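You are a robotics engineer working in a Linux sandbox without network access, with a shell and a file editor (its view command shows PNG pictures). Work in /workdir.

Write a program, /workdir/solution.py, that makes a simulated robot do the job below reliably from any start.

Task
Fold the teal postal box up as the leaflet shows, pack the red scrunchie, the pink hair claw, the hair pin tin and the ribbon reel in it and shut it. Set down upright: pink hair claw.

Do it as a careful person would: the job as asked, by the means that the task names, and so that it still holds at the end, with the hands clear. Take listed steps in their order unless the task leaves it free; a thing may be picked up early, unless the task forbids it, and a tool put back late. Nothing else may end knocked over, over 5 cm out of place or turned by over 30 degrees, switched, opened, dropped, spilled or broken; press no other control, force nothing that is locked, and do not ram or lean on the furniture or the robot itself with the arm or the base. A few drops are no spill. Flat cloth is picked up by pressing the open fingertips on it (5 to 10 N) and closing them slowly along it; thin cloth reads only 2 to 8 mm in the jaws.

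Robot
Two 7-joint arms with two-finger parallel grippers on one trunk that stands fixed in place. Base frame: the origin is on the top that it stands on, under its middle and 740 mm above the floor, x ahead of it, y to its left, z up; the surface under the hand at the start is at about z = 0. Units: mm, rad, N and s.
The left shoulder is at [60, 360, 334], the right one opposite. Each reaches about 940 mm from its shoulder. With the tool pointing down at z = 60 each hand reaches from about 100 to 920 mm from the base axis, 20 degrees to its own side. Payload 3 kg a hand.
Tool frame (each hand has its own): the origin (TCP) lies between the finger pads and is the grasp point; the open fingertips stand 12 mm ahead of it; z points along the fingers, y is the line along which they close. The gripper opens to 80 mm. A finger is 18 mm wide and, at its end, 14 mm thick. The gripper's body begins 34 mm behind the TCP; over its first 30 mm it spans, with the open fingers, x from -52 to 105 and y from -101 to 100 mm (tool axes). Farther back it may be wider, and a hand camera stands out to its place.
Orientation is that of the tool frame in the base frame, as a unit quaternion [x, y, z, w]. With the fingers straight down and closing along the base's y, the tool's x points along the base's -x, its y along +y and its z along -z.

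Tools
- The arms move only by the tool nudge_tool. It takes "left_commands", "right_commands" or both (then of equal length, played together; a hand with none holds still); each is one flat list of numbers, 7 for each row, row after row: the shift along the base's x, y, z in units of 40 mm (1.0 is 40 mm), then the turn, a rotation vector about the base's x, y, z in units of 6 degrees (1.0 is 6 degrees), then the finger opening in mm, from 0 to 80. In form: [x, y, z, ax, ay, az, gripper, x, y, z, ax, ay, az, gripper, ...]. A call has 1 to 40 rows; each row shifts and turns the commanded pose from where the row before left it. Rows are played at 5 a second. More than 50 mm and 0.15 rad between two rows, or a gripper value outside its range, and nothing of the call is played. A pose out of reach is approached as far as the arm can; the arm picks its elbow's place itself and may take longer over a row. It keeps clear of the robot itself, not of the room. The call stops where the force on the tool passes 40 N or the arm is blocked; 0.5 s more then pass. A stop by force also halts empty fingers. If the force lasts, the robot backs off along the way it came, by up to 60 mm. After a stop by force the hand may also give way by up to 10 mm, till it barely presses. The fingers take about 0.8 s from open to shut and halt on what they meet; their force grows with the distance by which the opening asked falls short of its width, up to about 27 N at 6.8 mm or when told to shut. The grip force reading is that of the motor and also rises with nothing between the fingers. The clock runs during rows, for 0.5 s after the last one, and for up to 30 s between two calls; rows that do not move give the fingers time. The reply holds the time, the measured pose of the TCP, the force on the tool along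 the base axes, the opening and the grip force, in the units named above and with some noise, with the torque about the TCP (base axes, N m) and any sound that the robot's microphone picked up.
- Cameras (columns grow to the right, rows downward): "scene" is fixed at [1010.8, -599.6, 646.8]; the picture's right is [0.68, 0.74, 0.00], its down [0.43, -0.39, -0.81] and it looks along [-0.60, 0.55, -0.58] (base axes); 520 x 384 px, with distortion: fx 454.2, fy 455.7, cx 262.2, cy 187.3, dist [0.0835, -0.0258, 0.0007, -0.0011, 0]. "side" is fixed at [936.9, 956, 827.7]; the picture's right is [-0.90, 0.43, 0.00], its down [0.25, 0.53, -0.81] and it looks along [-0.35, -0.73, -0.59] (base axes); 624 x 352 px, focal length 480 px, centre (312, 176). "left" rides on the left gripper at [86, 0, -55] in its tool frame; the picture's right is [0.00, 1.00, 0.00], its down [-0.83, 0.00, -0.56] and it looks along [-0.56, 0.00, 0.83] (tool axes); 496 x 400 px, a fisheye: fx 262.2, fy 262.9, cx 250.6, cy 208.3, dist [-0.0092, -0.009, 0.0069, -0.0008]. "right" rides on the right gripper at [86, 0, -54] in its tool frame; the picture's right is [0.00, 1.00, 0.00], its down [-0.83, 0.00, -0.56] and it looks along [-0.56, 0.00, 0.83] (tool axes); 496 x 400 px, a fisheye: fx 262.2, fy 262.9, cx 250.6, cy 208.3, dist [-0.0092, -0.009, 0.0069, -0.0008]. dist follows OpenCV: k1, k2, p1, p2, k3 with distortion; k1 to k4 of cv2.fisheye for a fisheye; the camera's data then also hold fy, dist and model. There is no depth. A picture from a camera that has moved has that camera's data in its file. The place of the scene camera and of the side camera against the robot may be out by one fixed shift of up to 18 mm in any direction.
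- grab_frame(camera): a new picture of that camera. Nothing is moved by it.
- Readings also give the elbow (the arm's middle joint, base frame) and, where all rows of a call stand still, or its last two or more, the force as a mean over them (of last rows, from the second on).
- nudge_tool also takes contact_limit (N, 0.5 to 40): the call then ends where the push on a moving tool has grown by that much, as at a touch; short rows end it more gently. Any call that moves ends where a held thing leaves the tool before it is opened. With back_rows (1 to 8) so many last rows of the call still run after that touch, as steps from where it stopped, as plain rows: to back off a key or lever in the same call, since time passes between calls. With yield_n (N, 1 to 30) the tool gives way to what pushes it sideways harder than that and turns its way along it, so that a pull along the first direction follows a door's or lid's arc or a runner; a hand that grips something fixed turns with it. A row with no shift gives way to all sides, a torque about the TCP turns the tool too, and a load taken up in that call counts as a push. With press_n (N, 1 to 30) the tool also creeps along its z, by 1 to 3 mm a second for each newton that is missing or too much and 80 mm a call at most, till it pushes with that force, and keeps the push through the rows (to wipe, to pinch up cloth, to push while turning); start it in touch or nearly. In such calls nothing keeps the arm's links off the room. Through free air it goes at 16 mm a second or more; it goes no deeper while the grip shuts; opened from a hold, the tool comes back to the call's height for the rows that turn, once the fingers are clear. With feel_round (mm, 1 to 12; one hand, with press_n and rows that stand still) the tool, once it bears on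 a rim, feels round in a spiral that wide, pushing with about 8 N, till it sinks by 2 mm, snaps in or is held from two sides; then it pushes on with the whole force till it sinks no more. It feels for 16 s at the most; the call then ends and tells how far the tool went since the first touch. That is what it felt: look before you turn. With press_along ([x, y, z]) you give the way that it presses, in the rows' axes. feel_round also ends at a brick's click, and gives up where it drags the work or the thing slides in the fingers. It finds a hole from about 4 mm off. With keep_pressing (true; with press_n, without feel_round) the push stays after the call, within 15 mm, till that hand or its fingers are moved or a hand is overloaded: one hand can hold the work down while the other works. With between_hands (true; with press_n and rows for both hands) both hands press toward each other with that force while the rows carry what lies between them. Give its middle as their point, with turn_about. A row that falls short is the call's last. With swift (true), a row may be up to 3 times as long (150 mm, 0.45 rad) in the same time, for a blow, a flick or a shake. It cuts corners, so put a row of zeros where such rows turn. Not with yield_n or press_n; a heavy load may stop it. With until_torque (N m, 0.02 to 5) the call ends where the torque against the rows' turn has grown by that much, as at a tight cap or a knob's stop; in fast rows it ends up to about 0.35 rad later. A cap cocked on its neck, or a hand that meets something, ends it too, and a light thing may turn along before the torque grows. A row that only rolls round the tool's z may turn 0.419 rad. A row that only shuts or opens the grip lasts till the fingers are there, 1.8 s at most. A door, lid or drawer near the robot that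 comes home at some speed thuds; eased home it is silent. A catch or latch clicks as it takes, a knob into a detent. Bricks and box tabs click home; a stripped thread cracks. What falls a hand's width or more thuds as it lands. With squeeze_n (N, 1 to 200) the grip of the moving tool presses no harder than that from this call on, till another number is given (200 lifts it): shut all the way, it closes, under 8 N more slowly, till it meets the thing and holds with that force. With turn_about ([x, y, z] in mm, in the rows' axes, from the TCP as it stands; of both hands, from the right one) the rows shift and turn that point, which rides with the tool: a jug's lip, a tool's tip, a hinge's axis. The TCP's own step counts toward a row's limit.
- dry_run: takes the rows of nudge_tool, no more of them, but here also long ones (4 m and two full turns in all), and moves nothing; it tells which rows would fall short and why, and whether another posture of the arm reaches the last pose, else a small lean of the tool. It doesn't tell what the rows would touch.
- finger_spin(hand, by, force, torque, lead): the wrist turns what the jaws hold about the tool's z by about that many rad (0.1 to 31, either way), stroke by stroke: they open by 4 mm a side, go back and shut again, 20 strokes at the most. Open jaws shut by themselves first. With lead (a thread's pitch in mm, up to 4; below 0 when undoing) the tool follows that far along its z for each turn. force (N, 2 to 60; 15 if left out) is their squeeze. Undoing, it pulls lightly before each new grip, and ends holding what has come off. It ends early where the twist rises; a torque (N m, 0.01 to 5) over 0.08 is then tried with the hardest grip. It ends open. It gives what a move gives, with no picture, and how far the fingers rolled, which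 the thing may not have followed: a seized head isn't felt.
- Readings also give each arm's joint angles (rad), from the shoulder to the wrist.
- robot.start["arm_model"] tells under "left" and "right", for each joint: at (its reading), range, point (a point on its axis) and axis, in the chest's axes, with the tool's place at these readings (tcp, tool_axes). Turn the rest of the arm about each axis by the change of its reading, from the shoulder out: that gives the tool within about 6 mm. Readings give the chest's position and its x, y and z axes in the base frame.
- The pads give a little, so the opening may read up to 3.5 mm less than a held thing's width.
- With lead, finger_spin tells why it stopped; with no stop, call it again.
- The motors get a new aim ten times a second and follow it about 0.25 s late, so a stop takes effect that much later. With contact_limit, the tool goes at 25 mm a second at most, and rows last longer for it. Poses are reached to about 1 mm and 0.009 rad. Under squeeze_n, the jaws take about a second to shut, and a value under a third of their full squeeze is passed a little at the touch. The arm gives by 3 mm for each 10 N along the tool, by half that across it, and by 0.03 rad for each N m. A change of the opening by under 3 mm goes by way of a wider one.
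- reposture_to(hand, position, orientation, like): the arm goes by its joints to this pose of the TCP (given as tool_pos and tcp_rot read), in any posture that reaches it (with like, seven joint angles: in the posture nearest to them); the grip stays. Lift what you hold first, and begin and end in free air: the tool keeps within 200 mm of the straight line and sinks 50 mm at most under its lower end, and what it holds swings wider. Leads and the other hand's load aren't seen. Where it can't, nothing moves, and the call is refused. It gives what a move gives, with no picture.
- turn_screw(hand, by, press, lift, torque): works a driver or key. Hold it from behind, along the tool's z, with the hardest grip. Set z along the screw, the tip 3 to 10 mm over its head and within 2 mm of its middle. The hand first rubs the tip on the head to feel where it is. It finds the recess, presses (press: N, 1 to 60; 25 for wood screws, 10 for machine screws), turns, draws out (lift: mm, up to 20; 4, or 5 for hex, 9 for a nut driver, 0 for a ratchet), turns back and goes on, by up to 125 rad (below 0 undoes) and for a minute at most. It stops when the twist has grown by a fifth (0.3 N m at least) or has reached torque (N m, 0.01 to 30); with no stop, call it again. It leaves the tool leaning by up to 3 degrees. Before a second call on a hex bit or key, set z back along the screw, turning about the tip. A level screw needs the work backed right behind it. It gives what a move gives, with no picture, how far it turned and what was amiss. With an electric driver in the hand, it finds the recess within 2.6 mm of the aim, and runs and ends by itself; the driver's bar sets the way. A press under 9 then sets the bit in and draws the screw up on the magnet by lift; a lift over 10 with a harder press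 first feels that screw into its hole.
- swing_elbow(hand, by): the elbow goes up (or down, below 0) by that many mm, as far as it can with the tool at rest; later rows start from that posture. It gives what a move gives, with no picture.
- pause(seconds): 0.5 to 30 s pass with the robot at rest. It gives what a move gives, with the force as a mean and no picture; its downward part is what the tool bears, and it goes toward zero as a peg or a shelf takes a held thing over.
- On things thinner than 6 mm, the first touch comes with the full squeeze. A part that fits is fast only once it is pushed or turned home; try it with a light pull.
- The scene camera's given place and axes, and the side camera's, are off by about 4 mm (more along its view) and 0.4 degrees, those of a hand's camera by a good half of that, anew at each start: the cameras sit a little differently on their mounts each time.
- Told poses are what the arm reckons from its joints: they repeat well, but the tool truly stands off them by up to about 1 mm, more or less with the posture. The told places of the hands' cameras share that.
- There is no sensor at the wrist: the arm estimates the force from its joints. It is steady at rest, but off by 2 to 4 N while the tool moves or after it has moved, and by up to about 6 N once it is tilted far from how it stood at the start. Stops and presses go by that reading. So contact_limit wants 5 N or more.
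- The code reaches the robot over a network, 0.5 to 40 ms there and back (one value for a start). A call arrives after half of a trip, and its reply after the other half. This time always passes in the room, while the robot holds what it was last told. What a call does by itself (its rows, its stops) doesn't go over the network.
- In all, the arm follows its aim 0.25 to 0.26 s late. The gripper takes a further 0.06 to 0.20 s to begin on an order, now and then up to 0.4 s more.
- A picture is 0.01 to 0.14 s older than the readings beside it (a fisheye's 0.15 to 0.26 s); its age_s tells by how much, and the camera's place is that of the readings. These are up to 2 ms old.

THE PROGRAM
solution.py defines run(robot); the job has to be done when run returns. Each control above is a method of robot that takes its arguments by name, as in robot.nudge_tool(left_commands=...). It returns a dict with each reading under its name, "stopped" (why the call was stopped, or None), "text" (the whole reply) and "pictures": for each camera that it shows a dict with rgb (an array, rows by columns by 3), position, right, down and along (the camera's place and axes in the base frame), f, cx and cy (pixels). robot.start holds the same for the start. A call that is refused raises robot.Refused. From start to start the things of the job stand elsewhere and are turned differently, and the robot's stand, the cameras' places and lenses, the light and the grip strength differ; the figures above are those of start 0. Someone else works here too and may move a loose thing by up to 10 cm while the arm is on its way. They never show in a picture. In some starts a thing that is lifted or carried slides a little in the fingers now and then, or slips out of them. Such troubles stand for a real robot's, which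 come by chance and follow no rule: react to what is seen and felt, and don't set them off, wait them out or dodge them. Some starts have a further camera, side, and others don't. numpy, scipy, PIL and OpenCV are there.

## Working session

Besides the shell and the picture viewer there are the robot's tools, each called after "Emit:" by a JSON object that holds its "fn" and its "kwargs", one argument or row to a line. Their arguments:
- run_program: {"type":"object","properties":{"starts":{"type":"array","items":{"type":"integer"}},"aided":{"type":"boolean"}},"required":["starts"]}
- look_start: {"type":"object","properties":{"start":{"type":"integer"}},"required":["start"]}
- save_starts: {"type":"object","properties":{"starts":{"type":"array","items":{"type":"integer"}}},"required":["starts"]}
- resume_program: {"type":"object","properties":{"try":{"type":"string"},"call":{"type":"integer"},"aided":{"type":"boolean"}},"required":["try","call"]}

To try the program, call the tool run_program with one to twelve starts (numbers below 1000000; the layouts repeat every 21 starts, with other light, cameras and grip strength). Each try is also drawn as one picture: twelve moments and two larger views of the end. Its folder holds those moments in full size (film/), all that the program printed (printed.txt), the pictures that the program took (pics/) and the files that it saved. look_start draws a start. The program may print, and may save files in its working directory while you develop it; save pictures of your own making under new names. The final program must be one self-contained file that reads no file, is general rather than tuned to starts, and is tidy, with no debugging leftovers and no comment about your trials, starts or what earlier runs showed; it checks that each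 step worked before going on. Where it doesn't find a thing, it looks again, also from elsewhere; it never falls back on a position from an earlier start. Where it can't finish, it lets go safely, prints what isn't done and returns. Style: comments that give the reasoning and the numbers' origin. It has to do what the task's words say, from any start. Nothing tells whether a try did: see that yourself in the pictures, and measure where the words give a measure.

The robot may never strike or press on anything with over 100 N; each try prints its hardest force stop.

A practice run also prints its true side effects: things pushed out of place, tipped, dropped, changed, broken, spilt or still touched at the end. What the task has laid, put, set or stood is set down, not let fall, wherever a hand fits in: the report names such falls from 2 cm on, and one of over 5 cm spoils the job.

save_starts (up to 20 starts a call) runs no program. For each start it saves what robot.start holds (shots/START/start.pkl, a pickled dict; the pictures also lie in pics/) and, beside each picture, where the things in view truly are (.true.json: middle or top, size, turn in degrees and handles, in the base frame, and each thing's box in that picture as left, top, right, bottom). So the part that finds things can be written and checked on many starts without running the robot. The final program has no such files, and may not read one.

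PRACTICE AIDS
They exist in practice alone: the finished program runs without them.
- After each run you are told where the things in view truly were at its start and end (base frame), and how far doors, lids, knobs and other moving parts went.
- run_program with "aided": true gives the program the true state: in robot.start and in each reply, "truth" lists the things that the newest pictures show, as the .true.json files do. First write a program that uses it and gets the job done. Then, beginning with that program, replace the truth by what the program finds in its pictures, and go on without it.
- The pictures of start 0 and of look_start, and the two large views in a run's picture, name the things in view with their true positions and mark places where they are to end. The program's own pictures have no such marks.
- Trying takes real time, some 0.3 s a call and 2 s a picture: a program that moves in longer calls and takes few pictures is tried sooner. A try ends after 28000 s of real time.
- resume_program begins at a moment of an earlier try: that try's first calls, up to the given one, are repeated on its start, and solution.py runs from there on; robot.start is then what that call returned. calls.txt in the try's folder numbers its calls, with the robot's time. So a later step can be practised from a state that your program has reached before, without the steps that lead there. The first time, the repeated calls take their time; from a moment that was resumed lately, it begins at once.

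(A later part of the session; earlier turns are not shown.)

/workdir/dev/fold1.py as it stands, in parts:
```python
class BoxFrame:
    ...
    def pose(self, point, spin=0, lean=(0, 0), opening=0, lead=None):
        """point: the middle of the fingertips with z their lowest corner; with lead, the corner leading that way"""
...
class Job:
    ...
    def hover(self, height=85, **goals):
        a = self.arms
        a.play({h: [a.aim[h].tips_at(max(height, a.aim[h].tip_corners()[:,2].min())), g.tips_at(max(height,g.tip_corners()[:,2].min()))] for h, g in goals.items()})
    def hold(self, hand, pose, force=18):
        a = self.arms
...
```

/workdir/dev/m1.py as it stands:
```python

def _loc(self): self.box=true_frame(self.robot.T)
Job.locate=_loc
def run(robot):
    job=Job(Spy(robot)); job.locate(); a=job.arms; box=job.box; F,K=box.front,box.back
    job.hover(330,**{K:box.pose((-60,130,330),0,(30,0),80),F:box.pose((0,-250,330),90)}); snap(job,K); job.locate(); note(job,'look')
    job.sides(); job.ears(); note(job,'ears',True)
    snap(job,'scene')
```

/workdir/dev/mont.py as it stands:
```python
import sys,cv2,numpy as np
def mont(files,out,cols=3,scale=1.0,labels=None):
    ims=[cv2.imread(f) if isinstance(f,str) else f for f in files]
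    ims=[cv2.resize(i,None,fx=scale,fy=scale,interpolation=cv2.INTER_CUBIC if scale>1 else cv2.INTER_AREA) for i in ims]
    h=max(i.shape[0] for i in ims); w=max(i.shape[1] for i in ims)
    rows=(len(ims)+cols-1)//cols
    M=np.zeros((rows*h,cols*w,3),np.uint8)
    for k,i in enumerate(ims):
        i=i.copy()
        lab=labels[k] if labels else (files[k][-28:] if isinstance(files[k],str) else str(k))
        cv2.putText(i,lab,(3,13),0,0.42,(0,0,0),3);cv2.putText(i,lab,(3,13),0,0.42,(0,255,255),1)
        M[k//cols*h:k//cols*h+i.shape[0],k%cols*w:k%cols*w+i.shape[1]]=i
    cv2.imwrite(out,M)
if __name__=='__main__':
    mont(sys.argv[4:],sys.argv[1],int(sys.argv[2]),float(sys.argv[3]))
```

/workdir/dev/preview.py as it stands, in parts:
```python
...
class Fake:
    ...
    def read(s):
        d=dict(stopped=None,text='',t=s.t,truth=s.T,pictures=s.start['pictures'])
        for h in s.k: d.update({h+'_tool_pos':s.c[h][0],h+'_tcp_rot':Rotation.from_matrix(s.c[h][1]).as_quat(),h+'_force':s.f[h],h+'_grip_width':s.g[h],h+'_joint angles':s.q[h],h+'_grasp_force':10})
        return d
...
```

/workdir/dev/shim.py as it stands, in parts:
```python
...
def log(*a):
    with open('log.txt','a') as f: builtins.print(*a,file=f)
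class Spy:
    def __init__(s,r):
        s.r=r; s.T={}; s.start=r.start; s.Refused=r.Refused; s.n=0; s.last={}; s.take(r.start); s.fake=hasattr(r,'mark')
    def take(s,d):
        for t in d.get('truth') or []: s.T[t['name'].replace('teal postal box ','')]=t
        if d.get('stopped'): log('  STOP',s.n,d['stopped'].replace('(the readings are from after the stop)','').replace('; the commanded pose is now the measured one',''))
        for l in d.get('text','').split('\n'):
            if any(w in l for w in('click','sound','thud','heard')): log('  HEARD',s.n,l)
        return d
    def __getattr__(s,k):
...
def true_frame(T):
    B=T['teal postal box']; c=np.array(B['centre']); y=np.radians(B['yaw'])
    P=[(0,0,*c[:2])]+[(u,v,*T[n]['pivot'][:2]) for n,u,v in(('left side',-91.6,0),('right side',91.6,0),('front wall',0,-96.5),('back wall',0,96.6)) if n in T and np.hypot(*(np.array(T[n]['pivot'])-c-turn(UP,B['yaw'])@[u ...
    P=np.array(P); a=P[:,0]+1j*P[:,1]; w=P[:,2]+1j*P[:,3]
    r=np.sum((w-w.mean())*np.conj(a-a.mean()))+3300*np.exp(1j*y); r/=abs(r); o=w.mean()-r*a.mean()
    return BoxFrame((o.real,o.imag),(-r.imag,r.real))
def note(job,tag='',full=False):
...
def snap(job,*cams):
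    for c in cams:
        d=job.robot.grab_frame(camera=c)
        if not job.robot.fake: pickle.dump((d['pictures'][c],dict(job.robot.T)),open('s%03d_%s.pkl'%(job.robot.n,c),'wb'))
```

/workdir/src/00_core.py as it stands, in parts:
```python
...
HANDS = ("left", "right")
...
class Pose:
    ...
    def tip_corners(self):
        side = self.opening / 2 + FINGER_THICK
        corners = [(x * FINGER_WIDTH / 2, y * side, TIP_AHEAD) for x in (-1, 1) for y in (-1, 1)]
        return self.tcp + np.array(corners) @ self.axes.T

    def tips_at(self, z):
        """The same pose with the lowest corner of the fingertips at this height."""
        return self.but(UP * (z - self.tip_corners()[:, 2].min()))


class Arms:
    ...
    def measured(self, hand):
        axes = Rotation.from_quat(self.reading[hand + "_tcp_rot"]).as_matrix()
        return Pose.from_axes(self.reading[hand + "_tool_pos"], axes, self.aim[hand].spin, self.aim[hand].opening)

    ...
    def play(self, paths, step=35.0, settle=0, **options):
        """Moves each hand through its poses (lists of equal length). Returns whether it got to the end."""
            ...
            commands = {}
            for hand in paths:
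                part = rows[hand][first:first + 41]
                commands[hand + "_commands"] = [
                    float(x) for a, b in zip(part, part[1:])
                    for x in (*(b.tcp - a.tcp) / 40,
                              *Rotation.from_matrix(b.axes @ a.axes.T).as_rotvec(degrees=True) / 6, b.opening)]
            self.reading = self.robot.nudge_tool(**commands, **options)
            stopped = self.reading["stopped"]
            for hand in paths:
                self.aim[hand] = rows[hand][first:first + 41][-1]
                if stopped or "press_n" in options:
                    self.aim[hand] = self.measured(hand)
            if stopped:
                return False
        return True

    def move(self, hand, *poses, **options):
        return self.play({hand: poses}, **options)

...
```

Emit:
{"fn": "run_program", "kwargs": {
  "starts": [4],
  "aided": true
}}

```text
start 4: the program crashed; ended at 4 s after 2 calls; force stops 0; side effects: none; picture: runs/014_start4/film.png
truly, at the start (base frame, mm): teal postal box middle [526.0, 61.0, 2.0], turned 5.0 degrees; red scrunchie middle [495.0, -223.0, 14.0], its own corners [[517.0, -240.0, 14.0], [516.0, -204.0, 13.0], [472.0, -204.0, 13.0], [471.0, -238.0, 14.0]], 73% lying open; teal postal box inside top [526.0, 63.0, 3.0], turned 5.0 degrees; pink hair claw middle [491.0, -305.0, 19.0], turned 87.0 degrees; hair pin tin middle [401.0, -301.0, 14.0], turned 87.0 degrees; ribbon reel middle [405.0, -219.0, 15.0], turned 87.0 degrees; teal postal box right side middle [642.0, 71.0, 2.0], turned to 0.0 degrees (shut 90.0, open 0.0); teal postal box right back ear middle [632.0, 191.0, 2.0], turned to 0.0 degrees (shut 90.0, open 0.0); teal postal box back wall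 middle [516.0, 182.0, 2.0], turned to -0.0 degrees (shut 90.0, open 0.0); teal postal box right front ear middle [652.0, -51.0, 2.0], turned to -0.0 degrees (shut 90.0, open 0.0); teal postal box front wall middle [536.0, -60.0, 2.0], turned to -0.0 degrees (shut 90.0, open 0.0); order tray middle [448.0, -262.0, 6.0], turned 87.0 degrees; teal postal box right lid wing middle [612.0, 310.0, 2.0], turned to 0.0 degrees (shut 90.0, open 0.0); teal postal box wall top middle [539.0, -87.0, 2.0], turned to -0.0 degrees (shut 90.0, open 0.0); teal postal box left side middle [411.0, 52.0, 2.0], turned to 0.0 degrees (shut 90.0, open 0.0); teal postal box lid middle [507.0, 298.0, 2.0], turned to 0.0 degrees (shut 90.0, open 0.0)
truly, at the end (base frame, mm): teal postal box middle [526.0, 61.0, 2.0], turned 5.0 degrees; red scrunchie middle [495.0, -223.0, 14.0], its own corners [[517.0, -240.0, 14.0], [516.0, -204.0, 13.0], [472.0, -204.0, 13.0], [471.0, -238.0, 14.0]], 73% lying open; teal postal box inside top [526.0, 63.0, 3.0], turned 5.0 degrees; pink hair claw middle [491.0, -305.0, 19.0], turned 87.0 degrees; hair pin tin middle [401.0, -301.0, 14.0], turned 87.0 degrees; ribbon reel middle [405.0, -219.0, 15.0], turned 87.0 degrees; teal postal box inner wall middle [541.0, -115.0, 2.0], turned to 0.0 degrees (shut 90.0, open 0.0); teal postal box back wall middle [516.0, 182.0, 2.0], turned to -0.0 degrees (shut 90.0, open 0.0); teal postal box left back ear middle [401.0, 172.0, 2.0], turned to 0.0 degrees (shut 90.0, open 0.0); teal postal box wall top middle [539.0, -87.0, 2.0], turned to -0.0 degrees (shut 90.0, open 0.0); order tray middle [448.0, -262.0, 6.0], turned 87.0 degrees; teal postal box front wall middle [536.0, -60.0, 2.0], turned to -0.0 degrees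 (shut 90.0, open 0.0); teal postal box lid middle [507.0, 298.0, 2.0], turned to 0.0 degrees (shut 90.0, open 0.0); teal postal box left lid wing middle [401.0, 292.0, 2.0], turned to 0.0 degrees (shut 90.0, open 0.0); teal postal box left side middle [411.0, 52.0, 2.0], turned to 0.0 degrees (shut 90.0, open 0.0); teal postal box right front ear middle [652.0, -51.0, 2.0], turned to -0.0 degrees (shut 90.0, open 0.0)
truly, parts that move: teal postal box right side turns from 90 (shut) to 0 (open) degrees: 0 at the start, 0 to 0 on the way, 0 at the end; teal postal box right back ear turns from 90 (shut) to 0 (open) degrees: 0 at the start, 0 to 0 on the way, 0 at the end; teal postal box back wall turns from 90 (shut) to 0 (open) degrees: -0 at the start, -0 to -0 on the way, -0 at the end; teal postal box right front ear turns from 90 (shut) to 0 (open) degrees: -0 at the start, -0 to -0 on the way, -0 at the end; teal postal box front wall turns from 90 (shut) to 0 (open) degrees: -0 at the start, -0 to -0 on the way, -0 at the end; teal postal box right lid wing turns from 90 (shut) to 0 (open) degrees: 0 at the start, 0 to 0 on the way, 0 at the end; teal postal box wall top turns from 90 (shut) to 0 (open) degrees: -0 at the start, -0 to -0 on the way, -0 at the end; teal postal box left side turns from 90 (shut) to 0 (open) degrees: 0 at the start, 0 to 0 on the way, 0 at the end
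Traceback (most recent call last):
  File "solution.py", line 290, in run
    job.hover(330,**{K:box.pose((-60,130,330),0,(30,0),80),F:box.pose((0,-250,330),90)}); snap(job,K); job.locate(); note(job,'look')
                                                                                                                     ~~~~^^^^^^^^^^^^
  File "solution.py", line 270, in note
    if s.fake: s.r.mark(tag); return
               ~~~~~~~~^^^^^
TypeError: Robot.__getattr__.<locals>.call() takes 0 positional arguments but 1 was given
```

```bash
cd /workdir && sed -i "s/s.fake=hasattr(r,'mark')/s.fake=type(r).__name__=='Fake'/" dev/shim.py && cat src/00_core.py dev/fold1.py dev/shim.py dev/m1.py > solution.py && python3 dev/preview.py 4
```

```text
4 t=91 
```

Emit:
{"fn": "run_program", "kwargs": {
  "starts": [4],
  "aided": true
}}

```text
start 4: the program ran to its end; ended at 93 s after 55 calls; force stops 3, the hardest at 40 N; side effects: post box front is still touched; picture: runs/015_start4/film.png
truly, at the start (base frame, mm): teal postal box middle [526.0, 61.0, 2.0], turned 5.0 degrees; red scrunchie middle [495.0, -223.0, 14.0], its own corners [[517.0, -240.0, 14.0], [516.0, -204.0, 13.0], [472.0, -204.0, 13.0], [471.0, -238.0, 14.0]], 73% lying open; teal postal box inside top [526.0, 63.0, 3.0], turned 5.0 degrees; pink hair claw middle [491.0, -305.0, 19.0], turned 87.0 degrees; hair pin tin middle [401.0, -301.0, 14.0], turned 87.0 degrees; ribbon reel middle [405.0, -219.0, 15.0], turned 87.0 degrees; teal postal box right side middle [642.0, 71.0, 2.0], turned to 0.0 degrees (shut 90.0, open 0.0); teal postal box right back ear middle [632.0, 191.0, 2.0], turned to 0.0 degrees (shut 90.0, open 0.0); teal postal box back wall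 middle [516.0, 182.0, 2.0], turned to -0.0 degrees (shut 90.0, open 0.0); teal postal box right front ear middle [652.0, -51.0, 2.0], turned to -0.0 degrees (shut 90.0, open 0.0); teal postal box front wall middle [536.0, -60.0, 2.0], turned to -0.0 degrees (shut 90.0, open 0.0); order tray middle [448.0, -262.0, 6.0], turned 87.0 degrees; teal postal box right lid wing middle [612.0, 310.0, 2.0], turned to 0.0 degrees (shut 90.0, open 0.0); teal postal box wall top middle [539.0, -87.0, 2.0], turned to -0.0 degrees (shut 90.0, open 0.0); teal postal box left side middle [411.0, 52.0, 2.0], turned to 0.0 degrees (shut 90.0, open 0.0); teal postal box lid middle [507.0, 298.0, 2.0], turned to 0.0 degrees (shut 90.0, open 0.0)
truly, at the end (base frame, mm): teal postal box middle [529.0, 60.0, 2.0], turned 5.0 degrees; red scrunchie middle [495.0, -223.0, 14.0], its own corners [[517.0, -240.0, 14.0], [516.0, -204.0, 13.0], [472.0, -204.0, 13.0], [471.0, -238.0, 14.0]], 73% lying open; teal postal box inside top [529.0, 62.0, 3.0], turned 5.0 degrees; pink hair claw middle [491.0, -305.0, 19.0], turned 87.0 degrees; hair pin tin middle [401.0, -301.0, 14.0], turned 87.0 degrees; ribbon reel middle [405.0, -219.0, 15.0], turned 87.0 degrees; teal postal box wall top middle [541.0, -88.0, 2.0], turned to 0.3 degrees (shut 90.0, open 0.0); teal postal box front wall middle [539.0, -61.0, 2.0], turned to -0.0 degrees (shut 90.0, open 0.0); teal postal box inner wall middle [543.0, -116.0, 2.0], turned to -0.0 degrees (shut 90.0, open 0.0); teal postal box back wall middle [519.0, 181.0, 2.0], turned to -0.0 degrees (shut 90.0, open 0.0); teal postal box right back ear middle [635.0, 190.0, 2.0], turned to 0.5 degrees (shut 90.0, open 0.0); teal postal box right front ear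 middle [655.0, -52.0, 2.0], turned to 0.0 degrees (shut 90.0, open 0.0); teal postal box left front ear middle [423.0, -71.0, 2.0], turned to -0.0 degrees (shut 90.0, open 0.0); teal postal box right side middle [645.0, 70.0, 2.0], turned to 0.0 degrees (shut 90.0, open 0.0); teal postal box lid middle [510.0, 297.0, 2.0], turned to 0.0 degrees (shut 90.0, open 0.0); teal postal box right lid wing middle [616.0, 309.0, 2.0], turned to 0.1 degrees (shut 90.0, open 0.0)
truly, parts that move: teal postal box right side turns from 90 (shut) to 0 (open) degrees: 0 at the start, 0 to 0.2 on the way, 0 at the end; teal postal box right back ear turns from 90 (shut) to 0 (open) degrees: 0 at the start, 0 to 0.5 on the way, 0.5 at the end; teal postal box back wall turns from 90 (shut) to 0 (open) degrees: -0 at the start, -0 to 0.4 on the way, -0 at the end; teal postal box right front ear turns from 90 (shut) to 0 (open) degrees: -0 at the start, -0 to 0.1 on the way, 0 at the end; teal postal box front wall turns from 90 (shut) to 0 (open) degrees: -0 at the start, -0.1 to -0 on the way, -0 at the end; teal postal box right lid wing turns from 90 (shut) to 0 (open) degrees: 0 at the start, 0 to 0.1 on the way, 0.1 at the end; teal postal box wall top turns from 90 (shut) to 0 (open) degrees: -0 at the start, -0 to 0.3 on the way, 0.3 at the end; teal postal box left side turns from 90 (shut) to 0 (open) degrees: 0 at the start, 0 to 0.2 on the way, 0.2 at the end
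```

```bash
cd /workdir && dev/log
```

```text
#2 t4 look box 526 61 4.8  |F 0 -249 329.6 f -1 1 1 g0 |K -59 129 335.2 f -2 -0 -1 g80
#11 t17 edge box 527 61 4.8  |F 114 -42 19.8 f -1 1 1 g0 |K -38 50 3.7 f -6 1 19 g80
#12 t18 lift box 527 61 4.8  |F 98 -42 26.2 f -0 3 1 g0 |K -38 50 3.7 f -6 0 19 g80
#13 t20 lift box 527 61 4.8  |F 73 -42 31.3 f -1 2 1 g0 |K -38 50 3.7 f -6 -0 18 g80
#14 t21 lift box 527 61 4.8  |F 48 -42 33.8 f 0 1 3 g0 |K -38 50 3.7 f -7 1 18 g80
#15 t22 lift box 527 61 4.8  |F 40 -42 34.9 f -2 0 2 g0 |K -38 50 3.7 f -7 0 19 g80
#16 t25 behind box 527 61 4.8  |F 154 -25 2.3 f -1 0 1 g0 |K -38 50 3.7 f -6 1 18 g80
#17 t29 bent box 527 61 4.7  |F 82 -25 36.4 f -1 0 -0 g0 |K -38 50 3.7 f -5 1 18 g80
#18 t31 free box 527 61 4.7  |F 110 -24 69.3 f -1 3 1 g0 |K -37 50 3.7 f -4 2 18 g80
  STOP 23 stopped in row 3 (left hand): the force on the tool passed its limit at 40 N 
  STOP 24 stopped in row 1 (left hand): the force on the tool passed its limit at 40 N 
#27 t41 edge box 529 60 4.7  |F 108 -24 3.6 f 0 1 2 g80 |K -21 50 4.3 f -1 -1 -1 g0
#28 t43 lift box 529 60 4.8  |F 108 -23 3.6 f -2 2 2 g80 |K -10 51 11.3 f -1 -1 -0 g0
  STOP 29 stopped in row 2 (left hand): the arm was blocked (arm near the other arm)
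#29 t44 lift box 529 60 4.8  |F 109 -23 3.6 f -1 1 2 g79 |K -7 51 12.6 f -2 0 -1 g0
  STOP 30 stopped in row 3 (left hand): the arm was blocked (arm near the other arm)
#30 t45 lift box 529 60 4.8  |F 109 -23 3.6 f -0 1 3 g80 |K -4 51 13.2 f -1 0 -2 g0
#31 t47 lift box 529 60 4.8  |F 109 -23 3.7 f 0 2 2 g80 |K 14 51 16.9 f 0 -1 -2 g0
#32 t47 behind box 529 60 4.8  |F 109 -23 3.6 f 0 2 2 g79 |K 13 50 16.9 f -0 -1 -2 g0
#33 t50 bent box 529 60 4.8  |F 114 -23 13.2 f 14 4 16 g79 |K 32 50 40.2 f -17 -1 -14 g0
#34 t50 free box 529 60 4.8  |F 112 -23 11.6 f 8 2 14 g79 |K 27 51 43.9 f -12 -1 -14 g0
  STOP 35 stopped in row 4 (right hand): the force on the tool passed its limit at 40 N 
#40 t64 ear box 529 60 4.8  |F 51 -91 20.8 f -2 0 2 g0 |K -1 190 3.1 f -4 2 15 g80
#41 t66 free box 529 60 4.8  |F 58 -116 66.0 f -0 1 0 g0 |K -1 190 3.1 f -4 2 16 g80
#43 t72 ear box 529 60 4.8  |F -50 -91 21.0 f -1 2 1 g0 |K -1 190 3.1 f -6 1 14 g80
#44 t73 free box 529 60 4.8  |F -58 -116 65.6 f -1 2 1 g0 |K -1 190 3.1 f -5 1 14 g80
#50 t84 ear box 529 60 4.7  |F 1 -136 3.4 f -3 -0 13 g80 |K -50 88 15.6 f -1 1 -0 g0
#51 t85 free box 529 60 4.7  |F 1 -136 3.4 f -3 -0 13 g80 |K -57 112 60.2 f -1 -1 0 g0
#53 t91 ear box 529 60 4.7  |F 1 -136 3.4 f -3 -1 14 g80 |K 51 87 15.5 f -2 -1 -0 g0
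#54 t92 free box 529 60 4.7  |F 1 -136 3.4 f -3 -1 14 g80 |K 57 112 60.6 f -1 -1 -1 g0
#54 t92 ears box 529 60 4.7 LS0 RS0 LFE-0 RFE0 LBE0 RBE0 FW-0 WT0 IW-0 BW-0 LID0 LW0 RW0 FL0 |F 1 -136 3.4 f -3 -1 14 g80 |K 57 112 60.6 f -1 -1 -1 g0
```

```bash
cd /workdir && head -14 runs/015_start4/calls.txt | cut -c1-400; ls runs/015_start4
```

```text
1 3.5 s nudge_tool
2 3.6 s grab_frame
3 7.2 s nudge_tool
4 8.3 s nudge_tool
5 9.7 s nudge_tool
6 10.8 s nudge_tool
7 12.1 s nudge_tool
8 13.7 s nudge_tool
9 14.4 s nudge_tool
10 15.9 s nudge_tool
11 17.1 s nudge_tool
12 18.2 s nudge_tool
13 19.7 s nudge_tool
14 21.1 s nudge_tool
calls.txt
film
film.png
log.txt
pics
printed.txt
s002_left.pkl
s055_scene.pkl
solution.py
```

View /workdir/runs/015_start4/film.png

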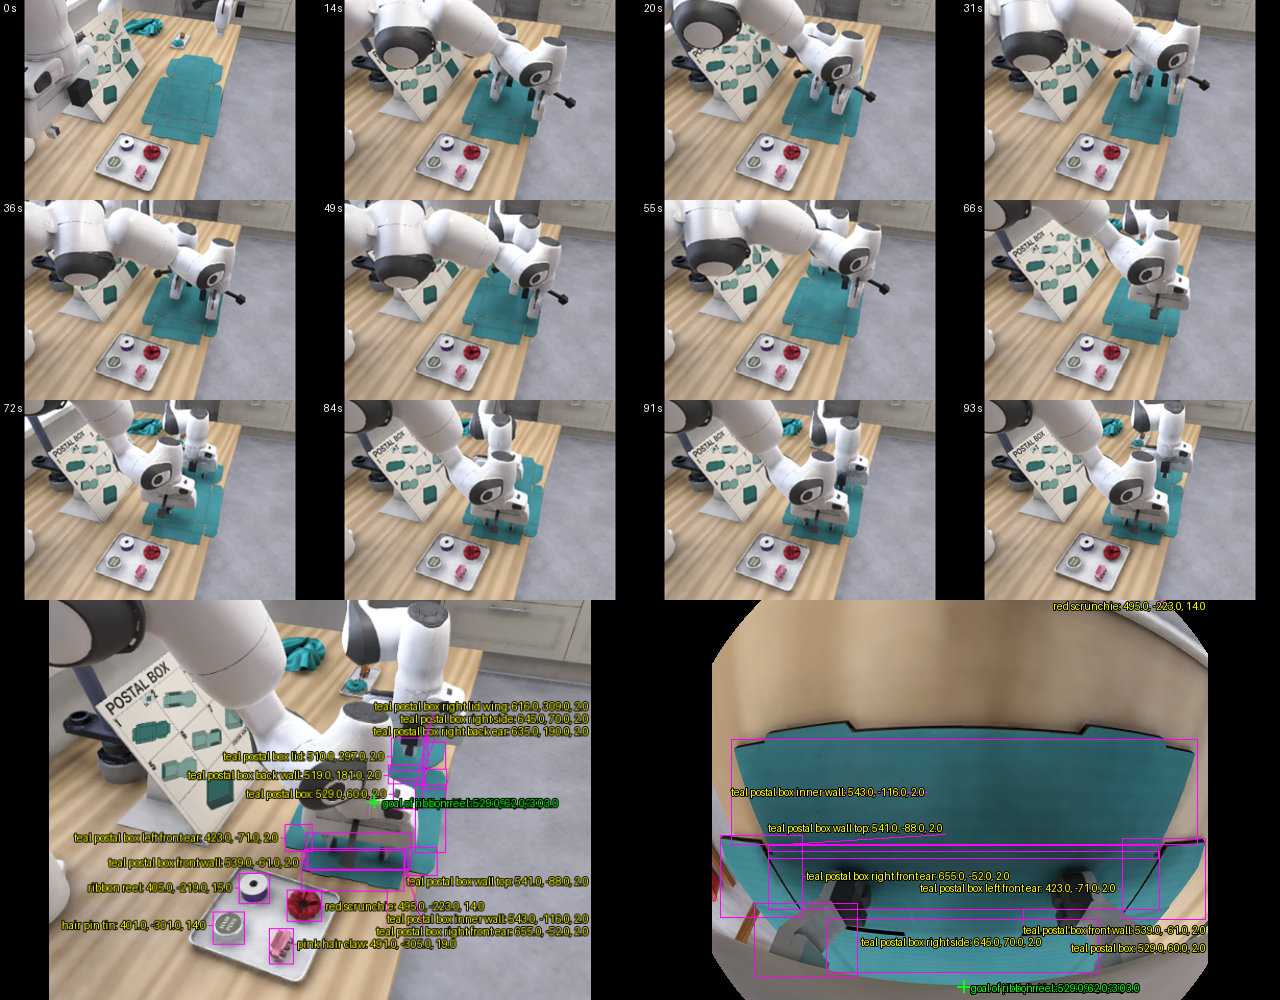

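```bash
cd /workdir && ls runs/015_start4/film && python3 dev/mont.py tmp/a.png 2 1.2 $(ls runs/015_start4/film/* | sed -n '2p;4p;5p;6p') && cat dev/kin.py
```

```text
00_0s.png
01_14s.png
02_20s.png
03_31s.png
04_36s.png
05_49s.png
06_55s.png
07_66s.png
08_72s.png
09_84s.png
10_91s.png
11_93s.png
import numpy as np
from scipy.spatial.transform import Rotation
def _rod(a,t):
    K=np.array([[0,-a[2],a[1]],[a[2],0,-a[0]],[-a[1],a[0],0]]); return np.eye(3)+np.sin(t)*K+(1-np.cos(t))*K@K
class Kin:
    def __init__(s,start,h):
        m=start['arm_model'][h]; c=np.array(start['chest position'])
        s.q0=np.array(m['at']); s.rng=np.array(m['range']); s.P=np.array(m['point'])+c; s.A=np.array(m['axis']); s.A/=np.linalg.norm(s.A,axis=1)[:,None]
        s.t=np.array(m['tcp'])+c; s.R=Rotation.from_matrix(np.array(m['tool_axes']).T).as_matrix(); s.h=h
    def fk(s,q):
        R=np.eye(3); t=np.zeros(3); P=[];A=[]
        for i in range(7):
            P.append(R@s.P[i]+t); A.append(R@s.A[i]); r=_rod(s.A[i],q[i]-s.q0[i]); t=t+R@(s.P[i]-r@s.P[i]); R=R@r
        return R@s.t+t,R@s.R,np.array(P),np.array(A)
    def ik(s,q,p,R):
        q=q.copy()
        for it in range(25):
            t,Rt,P,A=s.fk(q); e=np.r_[(p-t)/1000,0.3*Rotation.from_matrix(R@Rt.T).as_rotvec()]
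            if np.abs(e).max()<2e-4 and it: break
            J=np.vstack([np.cross(A,(t-P)/1000).T,0.3*A.T]); Ji=J.T@np.linalg.inv(J@J.T+1e-4*np.eye(6))
            z=0.02*(s.q0-q)*(it==0)+0.3*(np.clip(q,s.rng[:,0]+0.15,s.rng[:,1]-0.15)-q)
            dq=Ji@e+(np.eye(7)-Ji@J)@z; q=np.clip(q+dq/max(1,np.abs(dq).max()/0.2),s.rng[:,0],s.rng[:,1])
        return q,np.abs(e).max()*1000
def boxpts(c,h,R=np.eye(3),d=12):
    g=[np.linspace(-x,x,max(2,int(2*x/d)+1)) for x in h]; G=np.stack(np.meshgrid(*g),-1).reshape(-1,3)
    G=G[(np.abs(np.abs(G)-h)<1e-6).sum(1)>=2]; return c+G@R.T
CAMR=_rod([0,1,0],np.radians(-34))
HB=[((0,0,-47),(20,101,13),np.eye(3)),((0,0,-83),(24,101,23),np.eye(3)),((0,0,-85),(31,35,23),np.eye(3)),((-41,0,-65),(11,16,21),np.eye(3)),((93,0,-65),(12,12,12),CAMR),((55,0,-80),(32,5,12),np.eye(3)),((0,-70,-115),(8,31,10),np.eye(3))]
HP=np.vstack([boxpts(np.array(c),np.array(h,float),R) for c,h,R in HB])
def fingers(g): return [((0,s*(g/2+7),3),(9,7,9),np.eye(3)) for s in(-1,1)]+[((0,s*(g/2+16),-26),(10.5,10,8),np.eye(3)) for s in(-1,1)]
def sdbox(X,c,h,R):
    d=np.abs((X-c)@R)-h; return np.linalg.norm(np.maximum(d,0),axis=-1)+np.minimum(d.max(-1),0)
class Body:
    def __init__(s,kin,q,g):
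        t,R,P,A=kin.fk(q); s.t,s.R,s.g=t,R,g
        seg=lambda a,b,r,n:[(*(a+(b-a)*k),r) for k in np.linspace(0,1,n)]
        T=lambda *x:t+R@np.array(x,float)
        S=seg(T(0,0,-145),T(0,0,-245),47,5)+[(*T(-45,45,-128),24),(*T(-58,58,-124),18)]
        fa=P[4]-A[4]*(A[4]@(P[4]-P[3]))
        s6=A[5]
        S+=seg(T(0,0,-207),P[5],54,3)+[(*(P[5]-s6*70),58)]+seg(P[5]-s6*70,(P[5]+fa)/2,50,4)+seg((P[5]+fa)/2,fa,62,4)+[(*(P[3]+k*A[3]*50),62) for k in(-1,1)]
        s.nfore=len(S)
        S+=seg(P[2],P[1],68,5)+seg(P[0],P[0]-[0,0,240],75,4)
        s.S=np.array(S); s.H=t+HP@R.T
        s.F=t+np.vstack([boxpts(np.array(c),np.array(h,float),r,9) for c,h,r in fingers(g)])@R.T
        s.X=np.vstack([s.S,np.c_[np.vstack([s.H,s.F]),np.zeros(len(s.H)+len(s.F))]])
        s.M=np.vstack([s.X[:s.nfore],s.X[len(S):]])
    def sd(s,X):
        L=(X[:,:3]-s.t)@s.R
        d=np.min([sdbox(L,np.array(c),np.array(h),r) for c,h,r in HB+fingers(s.g)],0)
        return (np.minimum(d,(np.linalg.norm(X[:,None,:3]-s.S[:,:3],axis=2)-s.S[:,3]).min(1))-X[:,3]).min()
    def selfd(s):
        X=np.vstack([s.S[:11],s.X[len(s.S):]]); S=s.S[-6:]
        return (np.linalg.norm(X[:,None,:3]-S[:,:3],axis=2)-S[:,3]-X[:,3:]).min()
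def leaflet_sd(X,c,yaw):
    R=_rod([0,0,1],np.radians(yaw)); L=(X[:,:3]-[c[0],c[1],0])@R
    n=np.array([0,-0.866,0.5])
    d=np.stack([np.abs(L[:,0])-210,L[:,2]-265,(L-[0,-96.5,0])@n,L[:,1]-96.5],1)
    return (np.hypot(np.maximum(d[:,0],0),np.maximum(d[:,1:].max(1),0))+np.minimum(d.max(1),0)-X[:,3]).min()
```

View /workdir/tmp/a.png

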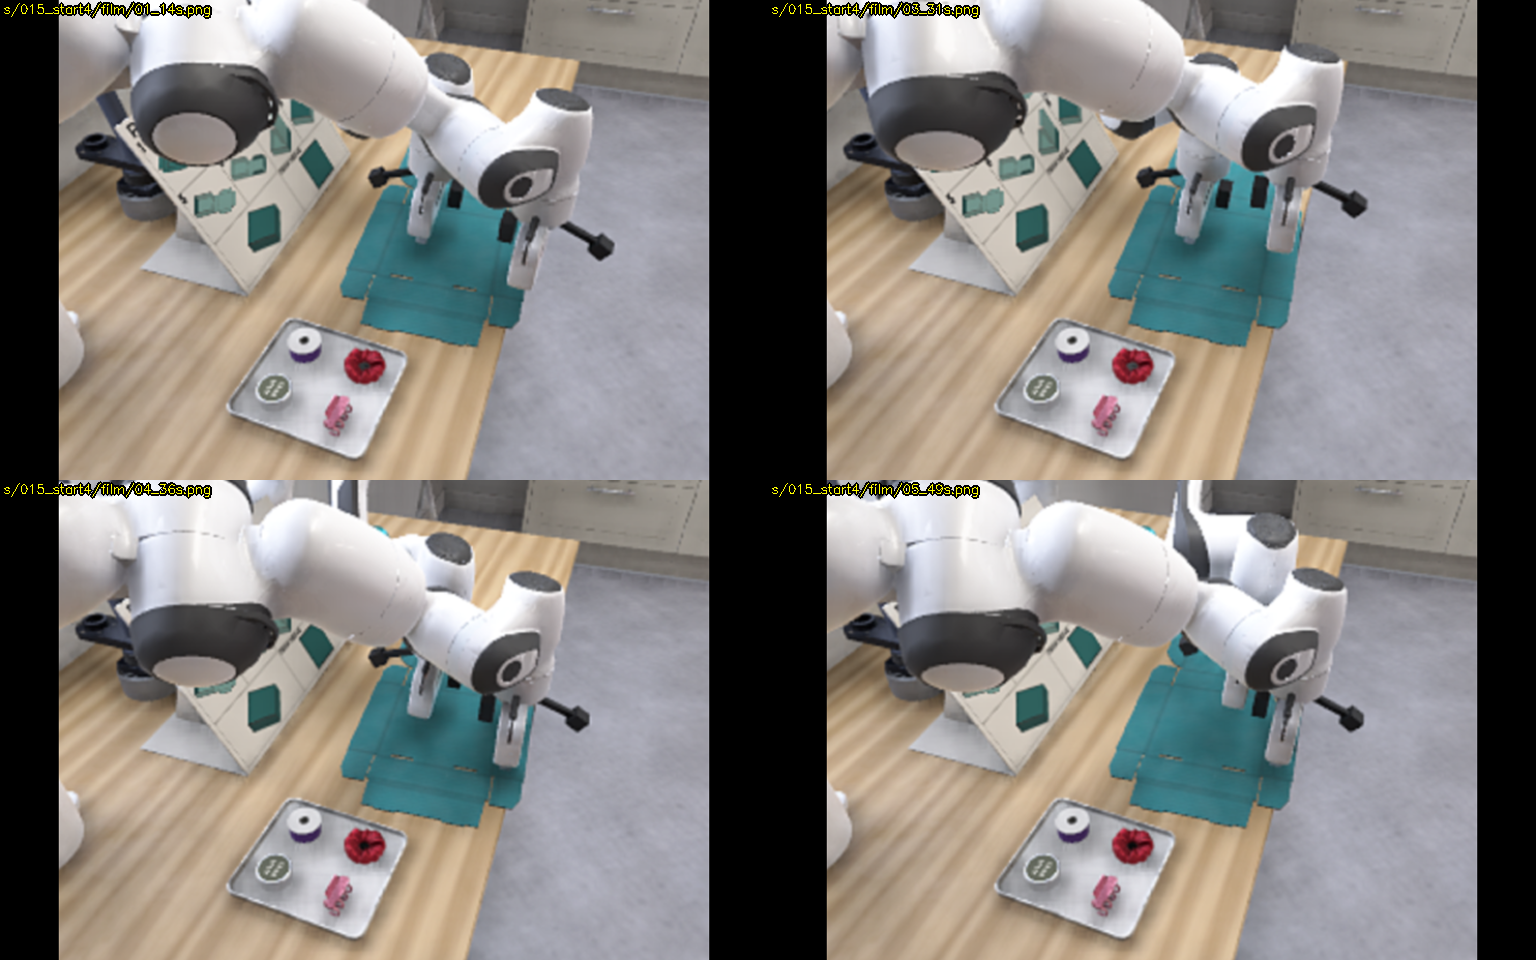

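```bash
cd /workdir && python3 - <<'E'
import re
s=open('dev/shim.py').read()
s=s.replace("""            if any(w in l for w in('click','sound','thud','heard')): log('  HEARD',s.n,l)
""","""            if s.n and l.strip() and not l.startswith(('t:','left_','right_','chest','stopped in','played all')) and 'pics/' not in l: log('  TXT',s.n,l[:260])
        if 'left_tool_pos' in d and not s.fake:
            s.hist.append((s.n,{k:v for k,v in d.items() if k not in('pictures','truth')})); pickle.dump(s.hist,open('hist.pkl','wb'))
""").replace("s.last={}; s.take(r.start); s.fake=type(r).__name__=='Fake'","s.last={}; s.hist=[]; s.fake=type(r).__name__=='Fake'; s.take(r.start)")
open('dev/shim.py','w').write(s)
E
cat > dev/m2.py <<'E'
def _loc(self): self.box=true_frame(self.robot.T)
Job.locate=_loc
def run(robot):
    job=Job(Spy(robot)); job.locate(); a=job.arms; box=job.box; F,K=box.front,box.back
    job.hover(330,**{K:box.pose((-60,130,330),0,(30,0),80),F:box.pose((0,-250,330),90)}); snap(job,K); job.locate(); note(job,'look')
    hold = box.pose((-35, 40, 0), 0, (0,0), 80)
    job.hover(**{K: hold, F: box.pose((155, -25, 0), 180)}); note(job,'hover'); log(a.reading['text'])
    a.play({h:[a.aim[h]] for h in HANDS},settle=4); note(job,'again')
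    for h in HANDS: a.aim[h]=a.measured(h)
    job.hover(**{K: hold}); note(job,'K'); job.hover(**{F: box.pose((155, -25, 0), 180)}); note(job,'F')
    for h in HANDS: a.aim[h]=a.measured(h)
    hold = box.pose((45, -35, 0), 180, (0,0), 80)
    job.hover(**{F: hold, K: box.pose((-155, 25, 0), 0)}); note(job,'both')
E
cat src/00_core.py dev/fold1.py dev/shim.py dev/m2.py > solution.py
```

```text
(no output)
```

Emit:
{"fn": "run_program", "kwargs": {
  "starts": [4],
  "aided": true
}}

```text
start 4: the program ran to its end; ended at 12 s after 7 calls; force stops 0; side effects: none; picture: runs/016_start4/film.png
truly, at the start (base frame, mm): teal postal box middle [526.0, 61.0, 2.0], turned 5.0 degrees; red scrunchie middle [495.0, -223.0, 14.0], its own corners [[517.0, -240.0, 14.0], [516.0, -204.0, 13.0], [472.0, -204.0, 13.0], [471.0, -238.0, 14.0]], 73% lying open; teal postal box inside top [526.0, 63.0, 3.0], turned 5.0 degrees; pink hair claw middle [491.0, -305.0, 19.0], turned 87.0 degrees; hair pin tin middle [401.0, -301.0, 14.0], turned 87.0 degrees; ribbon reel middle [405.0, -219.0, 15.0], turned 87.0 degrees; teal postal box right side middle [642.0, 71.0, 2.0], turned to 0.0 degrees (shut 90.0, open 0.0); teal postal box right back ear middle [632.0, 191.0, 2.0], turned to 0.0 degrees (shut 90.0, open 0.0); teal postal box back wall middle [516.0, 182.0, 2.0], turned to -0.0 degrees (shut 90.0, open 0.0); teal postal box right front ear middle [652.0, -51.0, 2.0], turned to -0.0 degrees (shut 90.0, open 0.0); teal postal box front wall middle [536.0, -60.0, 2.0], turned to -0.0 degrees (shut 90.0, open 0.0); order tray middle [448.0, -262.0, 6.0], turned 87.0 degrees; teal postal box right lid wing middle [612.0, 310.0, 2.0], turned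 to 0.0 degrees (shut 90.0, open 0.0); teal postal box wall top middle [539.0, -87.0, 2.0], turned to -0.0 degrees (shut 90.0, open 0.0); teal postal box left side middle [411.0, 52.0, 2.0], turned to 0.0 degrees (shut 90.0, open 0.0); teal postal box lid middle [507.0, 298.0, 2.0], turned to 0.0 degrees (shut 90.0, open 0.0)
truly, at the end (base frame, mm): teal postal box middle [526.0, 61.0, 2.0], turned 5.0 degrees; red scrunchie middle [495.0, -223.0, 14.0], its own corners [[517.0, -240.0, 14.0], [516.0, -204.0, 13.0], [472.0, -204.0, 13.0], [471.0, -238.0, 14.0]], 73% lying open; teal postal box inside top [526.0, 63.0, 3.0], turned 5.0 degrees; pink hair claw middle [491.0, -305.0, 19.0], turned 87.0 degrees; hair pin tin middle [401.0, -301.0, 14.0], turned 87.0 degrees; ribbon reel middle [405.0, -219.0, 15.0], turned 87.0 degrees; teal postal box left side middle [411.0, 52.0, 2.0], turned to 0.0 degrees (shut 90.0, open 0.0); teal postal box right side middle [642.0, 71.0, 2.0], turned to 0.0 degrees (shut 90.0, open 0.0); teal postal box front wall middle [536.0, -60.0, 2.0], turned to -0.0 degrees (shut 90.0, open 0.0); teal postal box left back ear middle [401.0, 172.0, 2.0], turned to 0.0 degrees (shut 90.0, open 0.0); teal postal box right front ear middle [652.0, -51.0, 2.0], turned to -0.0 degrees (shut 90.0, open 0.0); teal postal box wall top middle [539.0, -87.0, 2.0], turned to -0.0 degrees (shut 90.0, open 0.0); teal postal box inner wall middle [541.0, -115.0, 2.0], turned to 0.0 degrees (shut 90.0, open 0.0); teal postal box left front ear middle [421.0, -70.0, 2.0], turned to -0.0 degrees (shut 90.0, open 0.0); box leaflet middle [180.0, 59.0, 133.0], turned 90.0 degrees; teal postal box back wall middle [516.0, 182.0, 2.0], turned to -0.0 degrees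 (shut 90.0, open 0.0)
truly, parts that move: teal postal box right side turns from 90 (shut) to 0 (open) degrees: 0 at the start, 0 to 0 on the way, 0 at the end; teal postal box right back ear turns from 90 (shut) to 0 (open) degrees: 0 at the start, 0 to 0 on the way, 0 at the end; teal postal box back wall turns from 90 (shut) to 0 (open) degrees: -0 at the start, -0 to -0 on the way, -0 at the end; teal postal box right front ear turns from 90 (shut) to 0 (open) degrees: -0 at the start, -0 to -0 on the way, -0 at the end; teal postal box front wall turns from 90 (shut) to 0 (open) degrees: -0 at the start, -0 to -0 on the way, -0 at the end; teal postal box right lid wing turns from 90 (shut) to 0 (open) degrees: 0 at the start, 0 to 0 on the way, 0 at the end; teal postal box wall top turns from 90 (shut) to 0 (open) degrees: -0 at the start, -0 to -0 on the way, -0 at the end; teal postal box left side turns from 90 (shut) to 0 (open) degrees: 0 at the start, 0 to 0 on the way, 0 at the end
```

```bash
cd /workdir && dev/log
```

```text
  TXT 1 left joints allow a turn about the tool's z of: [4.014, -1.571]
  TXT 1 right joints allow a turn about the tool's z of: [3.316, -2.269]
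  TXT 2 taken
#2 t4 look box 526 61 4.8  |F 0 -249 329.6 f -1 1 1 g0 |K -59 129 335.2 f -2 -0 -1 g80
  TXT 3 left hand out of reach, approached as far as the arm can: row 13 (row 13: the arm would meet the other arm; short by 11.0 mm and 0.017 rad)
  TXT 3 left joints allow a turn about the tool's z of: [4.887, -1.571]
  TXT 3 right joints allow a turn about the tool's z of: [0.349, -1.396]
#3 t7 hover box 526 61 4.8  |F 142 -42 104.3 f -2 3 2 g0 |K -38 49 113.8 f -1 -0 -1 g80
t: 7.2
left_tool_pos: [484.8, 107.1, 125.8]
left_tcp_rot: [-0.044, 0.999, -0.002, -0.032]
left_force: [-1.0, -0.5, -0.6]
left_wrist_torque: [0.0, -0.03, -0.02]
left_grip_width: 80.0
left_grasp_force: 0.1
left_joint angles: [0.398, 0.222, 0.129, 2.382, 0.017, 0.592, 0.595]
left_elbow: [193.9, 292.1, 624.1]
left hand out of reach, approached as far as the arm can: row 13 (row 13: the arm would meet the other arm; short by 11.0 mm and 0.017 rad)
right_tool_pos: [671.5, 31.6, 116.3]
right_tcp_rot: [1.0, -0.017, -0.001, 0.003]
right_force: [-1.8, 2.5, 1.9]
right_wrist_torque: [-0.19, -0.12, -0.02]
right_grip_width: 0.0
right_grasp_force: 17.3
right_joint angles: [0.243, 0.86, 0.435, 1.412, -0.403, 0.962, -2.33]
right_elbow: [332.0, -257.0, 483.0]
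left joints allow a turn about the tool's z of: [4.887, -1.571]
right joints allow a turn about the tool's z of: [0.349, -1.396]
chest position: [0.1, -0.1, 334.1]
chest axes: [[1.0, 0.0, 0.0], [0.0, 1.0, 0.0], [0.0, 0.0, 1.0]]
  TXT 4 left joints allow a turn about the tool's z of: [4.887, -1.571]
  TXT 4 right joints allow a turn about the tool's z of: [0.349, -1.396]
#4 t9 again box 526 61 4.8  |F 142 -42 104.1 f -1 3 2 g0 |K -38 49 114.0 f -2 0 -0 g80
  TXT 5 left joints allow a turn about the tool's z of: [5.061, -2.094]
#5 t10 K box 526 61 4.8  |F 142 -42 104.1 f -0 1 3 g0 |K -34 41 85.8 f -1 0 -1 g80
  TXT 6 right joints allow a turn about the tool's z of: [0.175, -1.396]
#6 t11 F box 526 61 4.8  |F 155 -25 85.5 f -2 3 4 g0 |K -35 41 85.6 f -1 -0 -1 g80
  TXT 7 left joints allow a turn about the tool's z of: [5.236, -1.222]
  TXT 7 right joints allow a turn about the tool's z of: [1.92, -1.571]
#7 t12 both box 526 61 4.8  |F 45 -36 84.8 f -2 1 2 g80 |K -155 24 84.9 f -1 0 -0 g0
```

```bash
cd /workdir && python3 - <<'E'
s=open('src/00_core.py').read()
s=s.replace("""            stopped = self.reading["stopped"]
""","""            # A row that falls short ends the call too, but only the text tells of it.
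            stopped = self.reading["stopped"] or "out of reach" in self.reading["text"]
""")
open('src/00_core.py','w').write(s)
s=open('dev/shim.py').read()
s=s.replace("'stopped in','played all')","'stopped in','played all','taken','left joints','right joints')")
open('dev/shim.py','w').write(s)
s=open('dev/fold1.py').read()
s=s.replace("""        a.play({h: [a.aim[h].tips_at(max(height, a.aim[h].tip_corners()[:,2].min())), g.tips_at(max(height,g.tip_corners()[:,2].min()))] for h, g in goals.items()})
""","""        high = lambda p: p.tips_at(max(height, p.tip_corners()[:,2].min()))
        if not a.play({h: [high(a.aim[h]), high(g)] for h, g in goals.items()}):
            for h, g in goals.items(): a.move(h, high(g))
""")
open('dev/fold1.py','w').write(s)
E
cat src/00_core.py dev/fold1.py dev/shim.py dev/m1.py > solution.py
```

```text
(no output)
```

Emit:
{"fn": "run_program", "kwargs": {
  "starts": [4],
  "aided": true
}}

```text
start 4: the program ran to its end; ended at 98 s after 59 calls; force stops 1, the hardest at 40 N; side effects: post box front is still touched; picture: runs/017_start4/film.png
truly, at the start (base frame, mm): teal postal box middle [526.0, 61.0, 2.0], turned 5.0 degrees; red scrunchie middle [495.0, -223.0, 14.0], its own corners [[517.0, -240.0, 14.0], [516.0, -204.0, 13.0], [472.0, -204.0, 13.0], [471.0, -238.0, 14.0]], 73% lying open; teal postal box inside top [526.0, 63.0, 3.0], turned 5.0 degrees; pink hair claw middle [491.0, -305.0, 19.0], turned 87.0 degrees; hair pin tin middle [401.0, -301.0, 14.0], turned 87.0 degrees; ribbon reel middle [405.0, -219.0, 15.0], turned 87.0 degrees; teal postal box right side middle [642.0, 71.0, 2.0], turned to 0.0 degrees (shut 90.0, open 0.0); teal postal box right back ear middle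 [632.0, 191.0, 2.0], turned to 0.0 degrees (shut 90.0, open 0.0); teal postal box back wall middle [516.0, 182.0, 2.0], turned to -0.0 degrees (shut 90.0, open 0.0); teal postal box right front ear middle [652.0, -51.0, 2.0], turned to -0.0 degrees (shut 90.0, open 0.0); teal postal box front wall middle [536.0, -60.0, 2.0], turned to -0.0 degrees (shut 90.0, open 0.0); order tray middle [448.0, -262.0, 6.0], turned 87.0 degrees; teal postal box right lid wing middle [612.0, 310.0, 2.0], turned to 0.0 degrees (shut 90.0, open 0.0); teal postal box wall top middle [539.0, -87.0, 2.0], turned to -0.0 degrees (shut 90.0, open 0.0); teal postal box left side middle [411.0, 52.0, 2.0], turned to 0.0 degrees (shut 90.0, open 0.0); teal postal box lid middle [507.0, 298.0, 2.0], turned to 0.0 degrees (shut 90.0, open 0.0)
truly, at the end (base frame, mm): teal postal box middle [526.0, 61.0, 2.0], turned 2.0 degrees; red scrunchie middle [495.0, -223.0, 14.0], its own corners [[517.0, -240.0, 14.0], [516.0, -204.0, 13.0], [472.0, -204.0, 13.0], [471.0, -238.0, 14.0]], 73% lying open; teal postal box inside top [526.0, 63.0, 3.0], turned 2.0 degrees; pink hair claw middle [491.0, -305.0, 19.0], turned 87.0 degrees; hair pin tin middle [401.0, -301.0, 14.0], turned 87.0 degrees; ribbon reel middle [405.0, -219.0, 15.0], turned 87.0 degrees; teal postal box front wall middle [531.0, -60.0, 2.0], turned to -0.1 degrees (shut 90.0, open 0.0); teal postal box wall top middle [532.0, -88.0, 2.0], turned to 0.4 degrees (shut 90.0, open 0.0); teal postal box inner wall middle [533.0, -115.0, 2.0], turned to 0.0 degrees (shut 90.0, open 0.0); teal postal box right back ear middle [630.0, 186.0, 18.0], turned to -1.5 degrees (shut 90.0, open 0.0); teal postal box back wall middle [521.0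, 182.0, 2.0], turned to 0.0 degrees (shut 90.0, open 0.0); teal postal box right front ear middle [641.0, -56.0, 18.0], turned to -1.2 degrees (shut 90.0, open 0.0); teal postal box left front ear middle [415.0, -66.0, 2.0], turned to 0.5 degrees (shut 90.0, open 0.0); teal postal box right side middle [635.0, 66.0, 18.0], turned to 43.0 degrees (shut 90.0, open 0.0); teal postal box right lid wing middle [622.0, 306.0, 2.0], turned to 0.2 degrees (shut 90.0, open 0.0); teal postal box lid middle [516.0, 298.0, 2.0], turned to -0.0 degrees (shut 90.0, open 0.0)
truly, parts that move: teal postal box right side turns from 90 (shut) to 0 (open) degrees: 0 at the start, 0 to 122.8 on the way, 43 at the end; teal postal box right back ear turns from 90 (shut) to 0 (open) degrees: 0 at the start, -1.5 to 0 on the way, -1.5 at the end; teal postal box back wall turns from 90 (shut) to 0 (open) degrees: -0 at the start, -0.4 to 0.1 on the way, 0 at the end; teal postal box right front ear turns from 90 (shut) to 0 (open) degrees: -0 at the start, -1.5 to -0 on the way, -1.2 at the end; teal postal box front wall turns from 90 (shut) to 0 (open) degrees: -0 at the start, -0.1 to 0.5 on the way, -0.1 at the end; teal postal box right lid wing turns from 90 (shut) to 0 (open) degrees: 0 at the start, 0 to 0.2 on the way, 0.2 at the end; teal postal box wall top turns from 90 (shut) to 0 (open) degrees: -0 at the start, -0 to 0.4 on the way, 0.4 at the end; teal postal box left side turns from 90 (shut) to 0 (open) degrees: 0 at the start, 0 to 0.3 on the way, 0.3 at the end
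```

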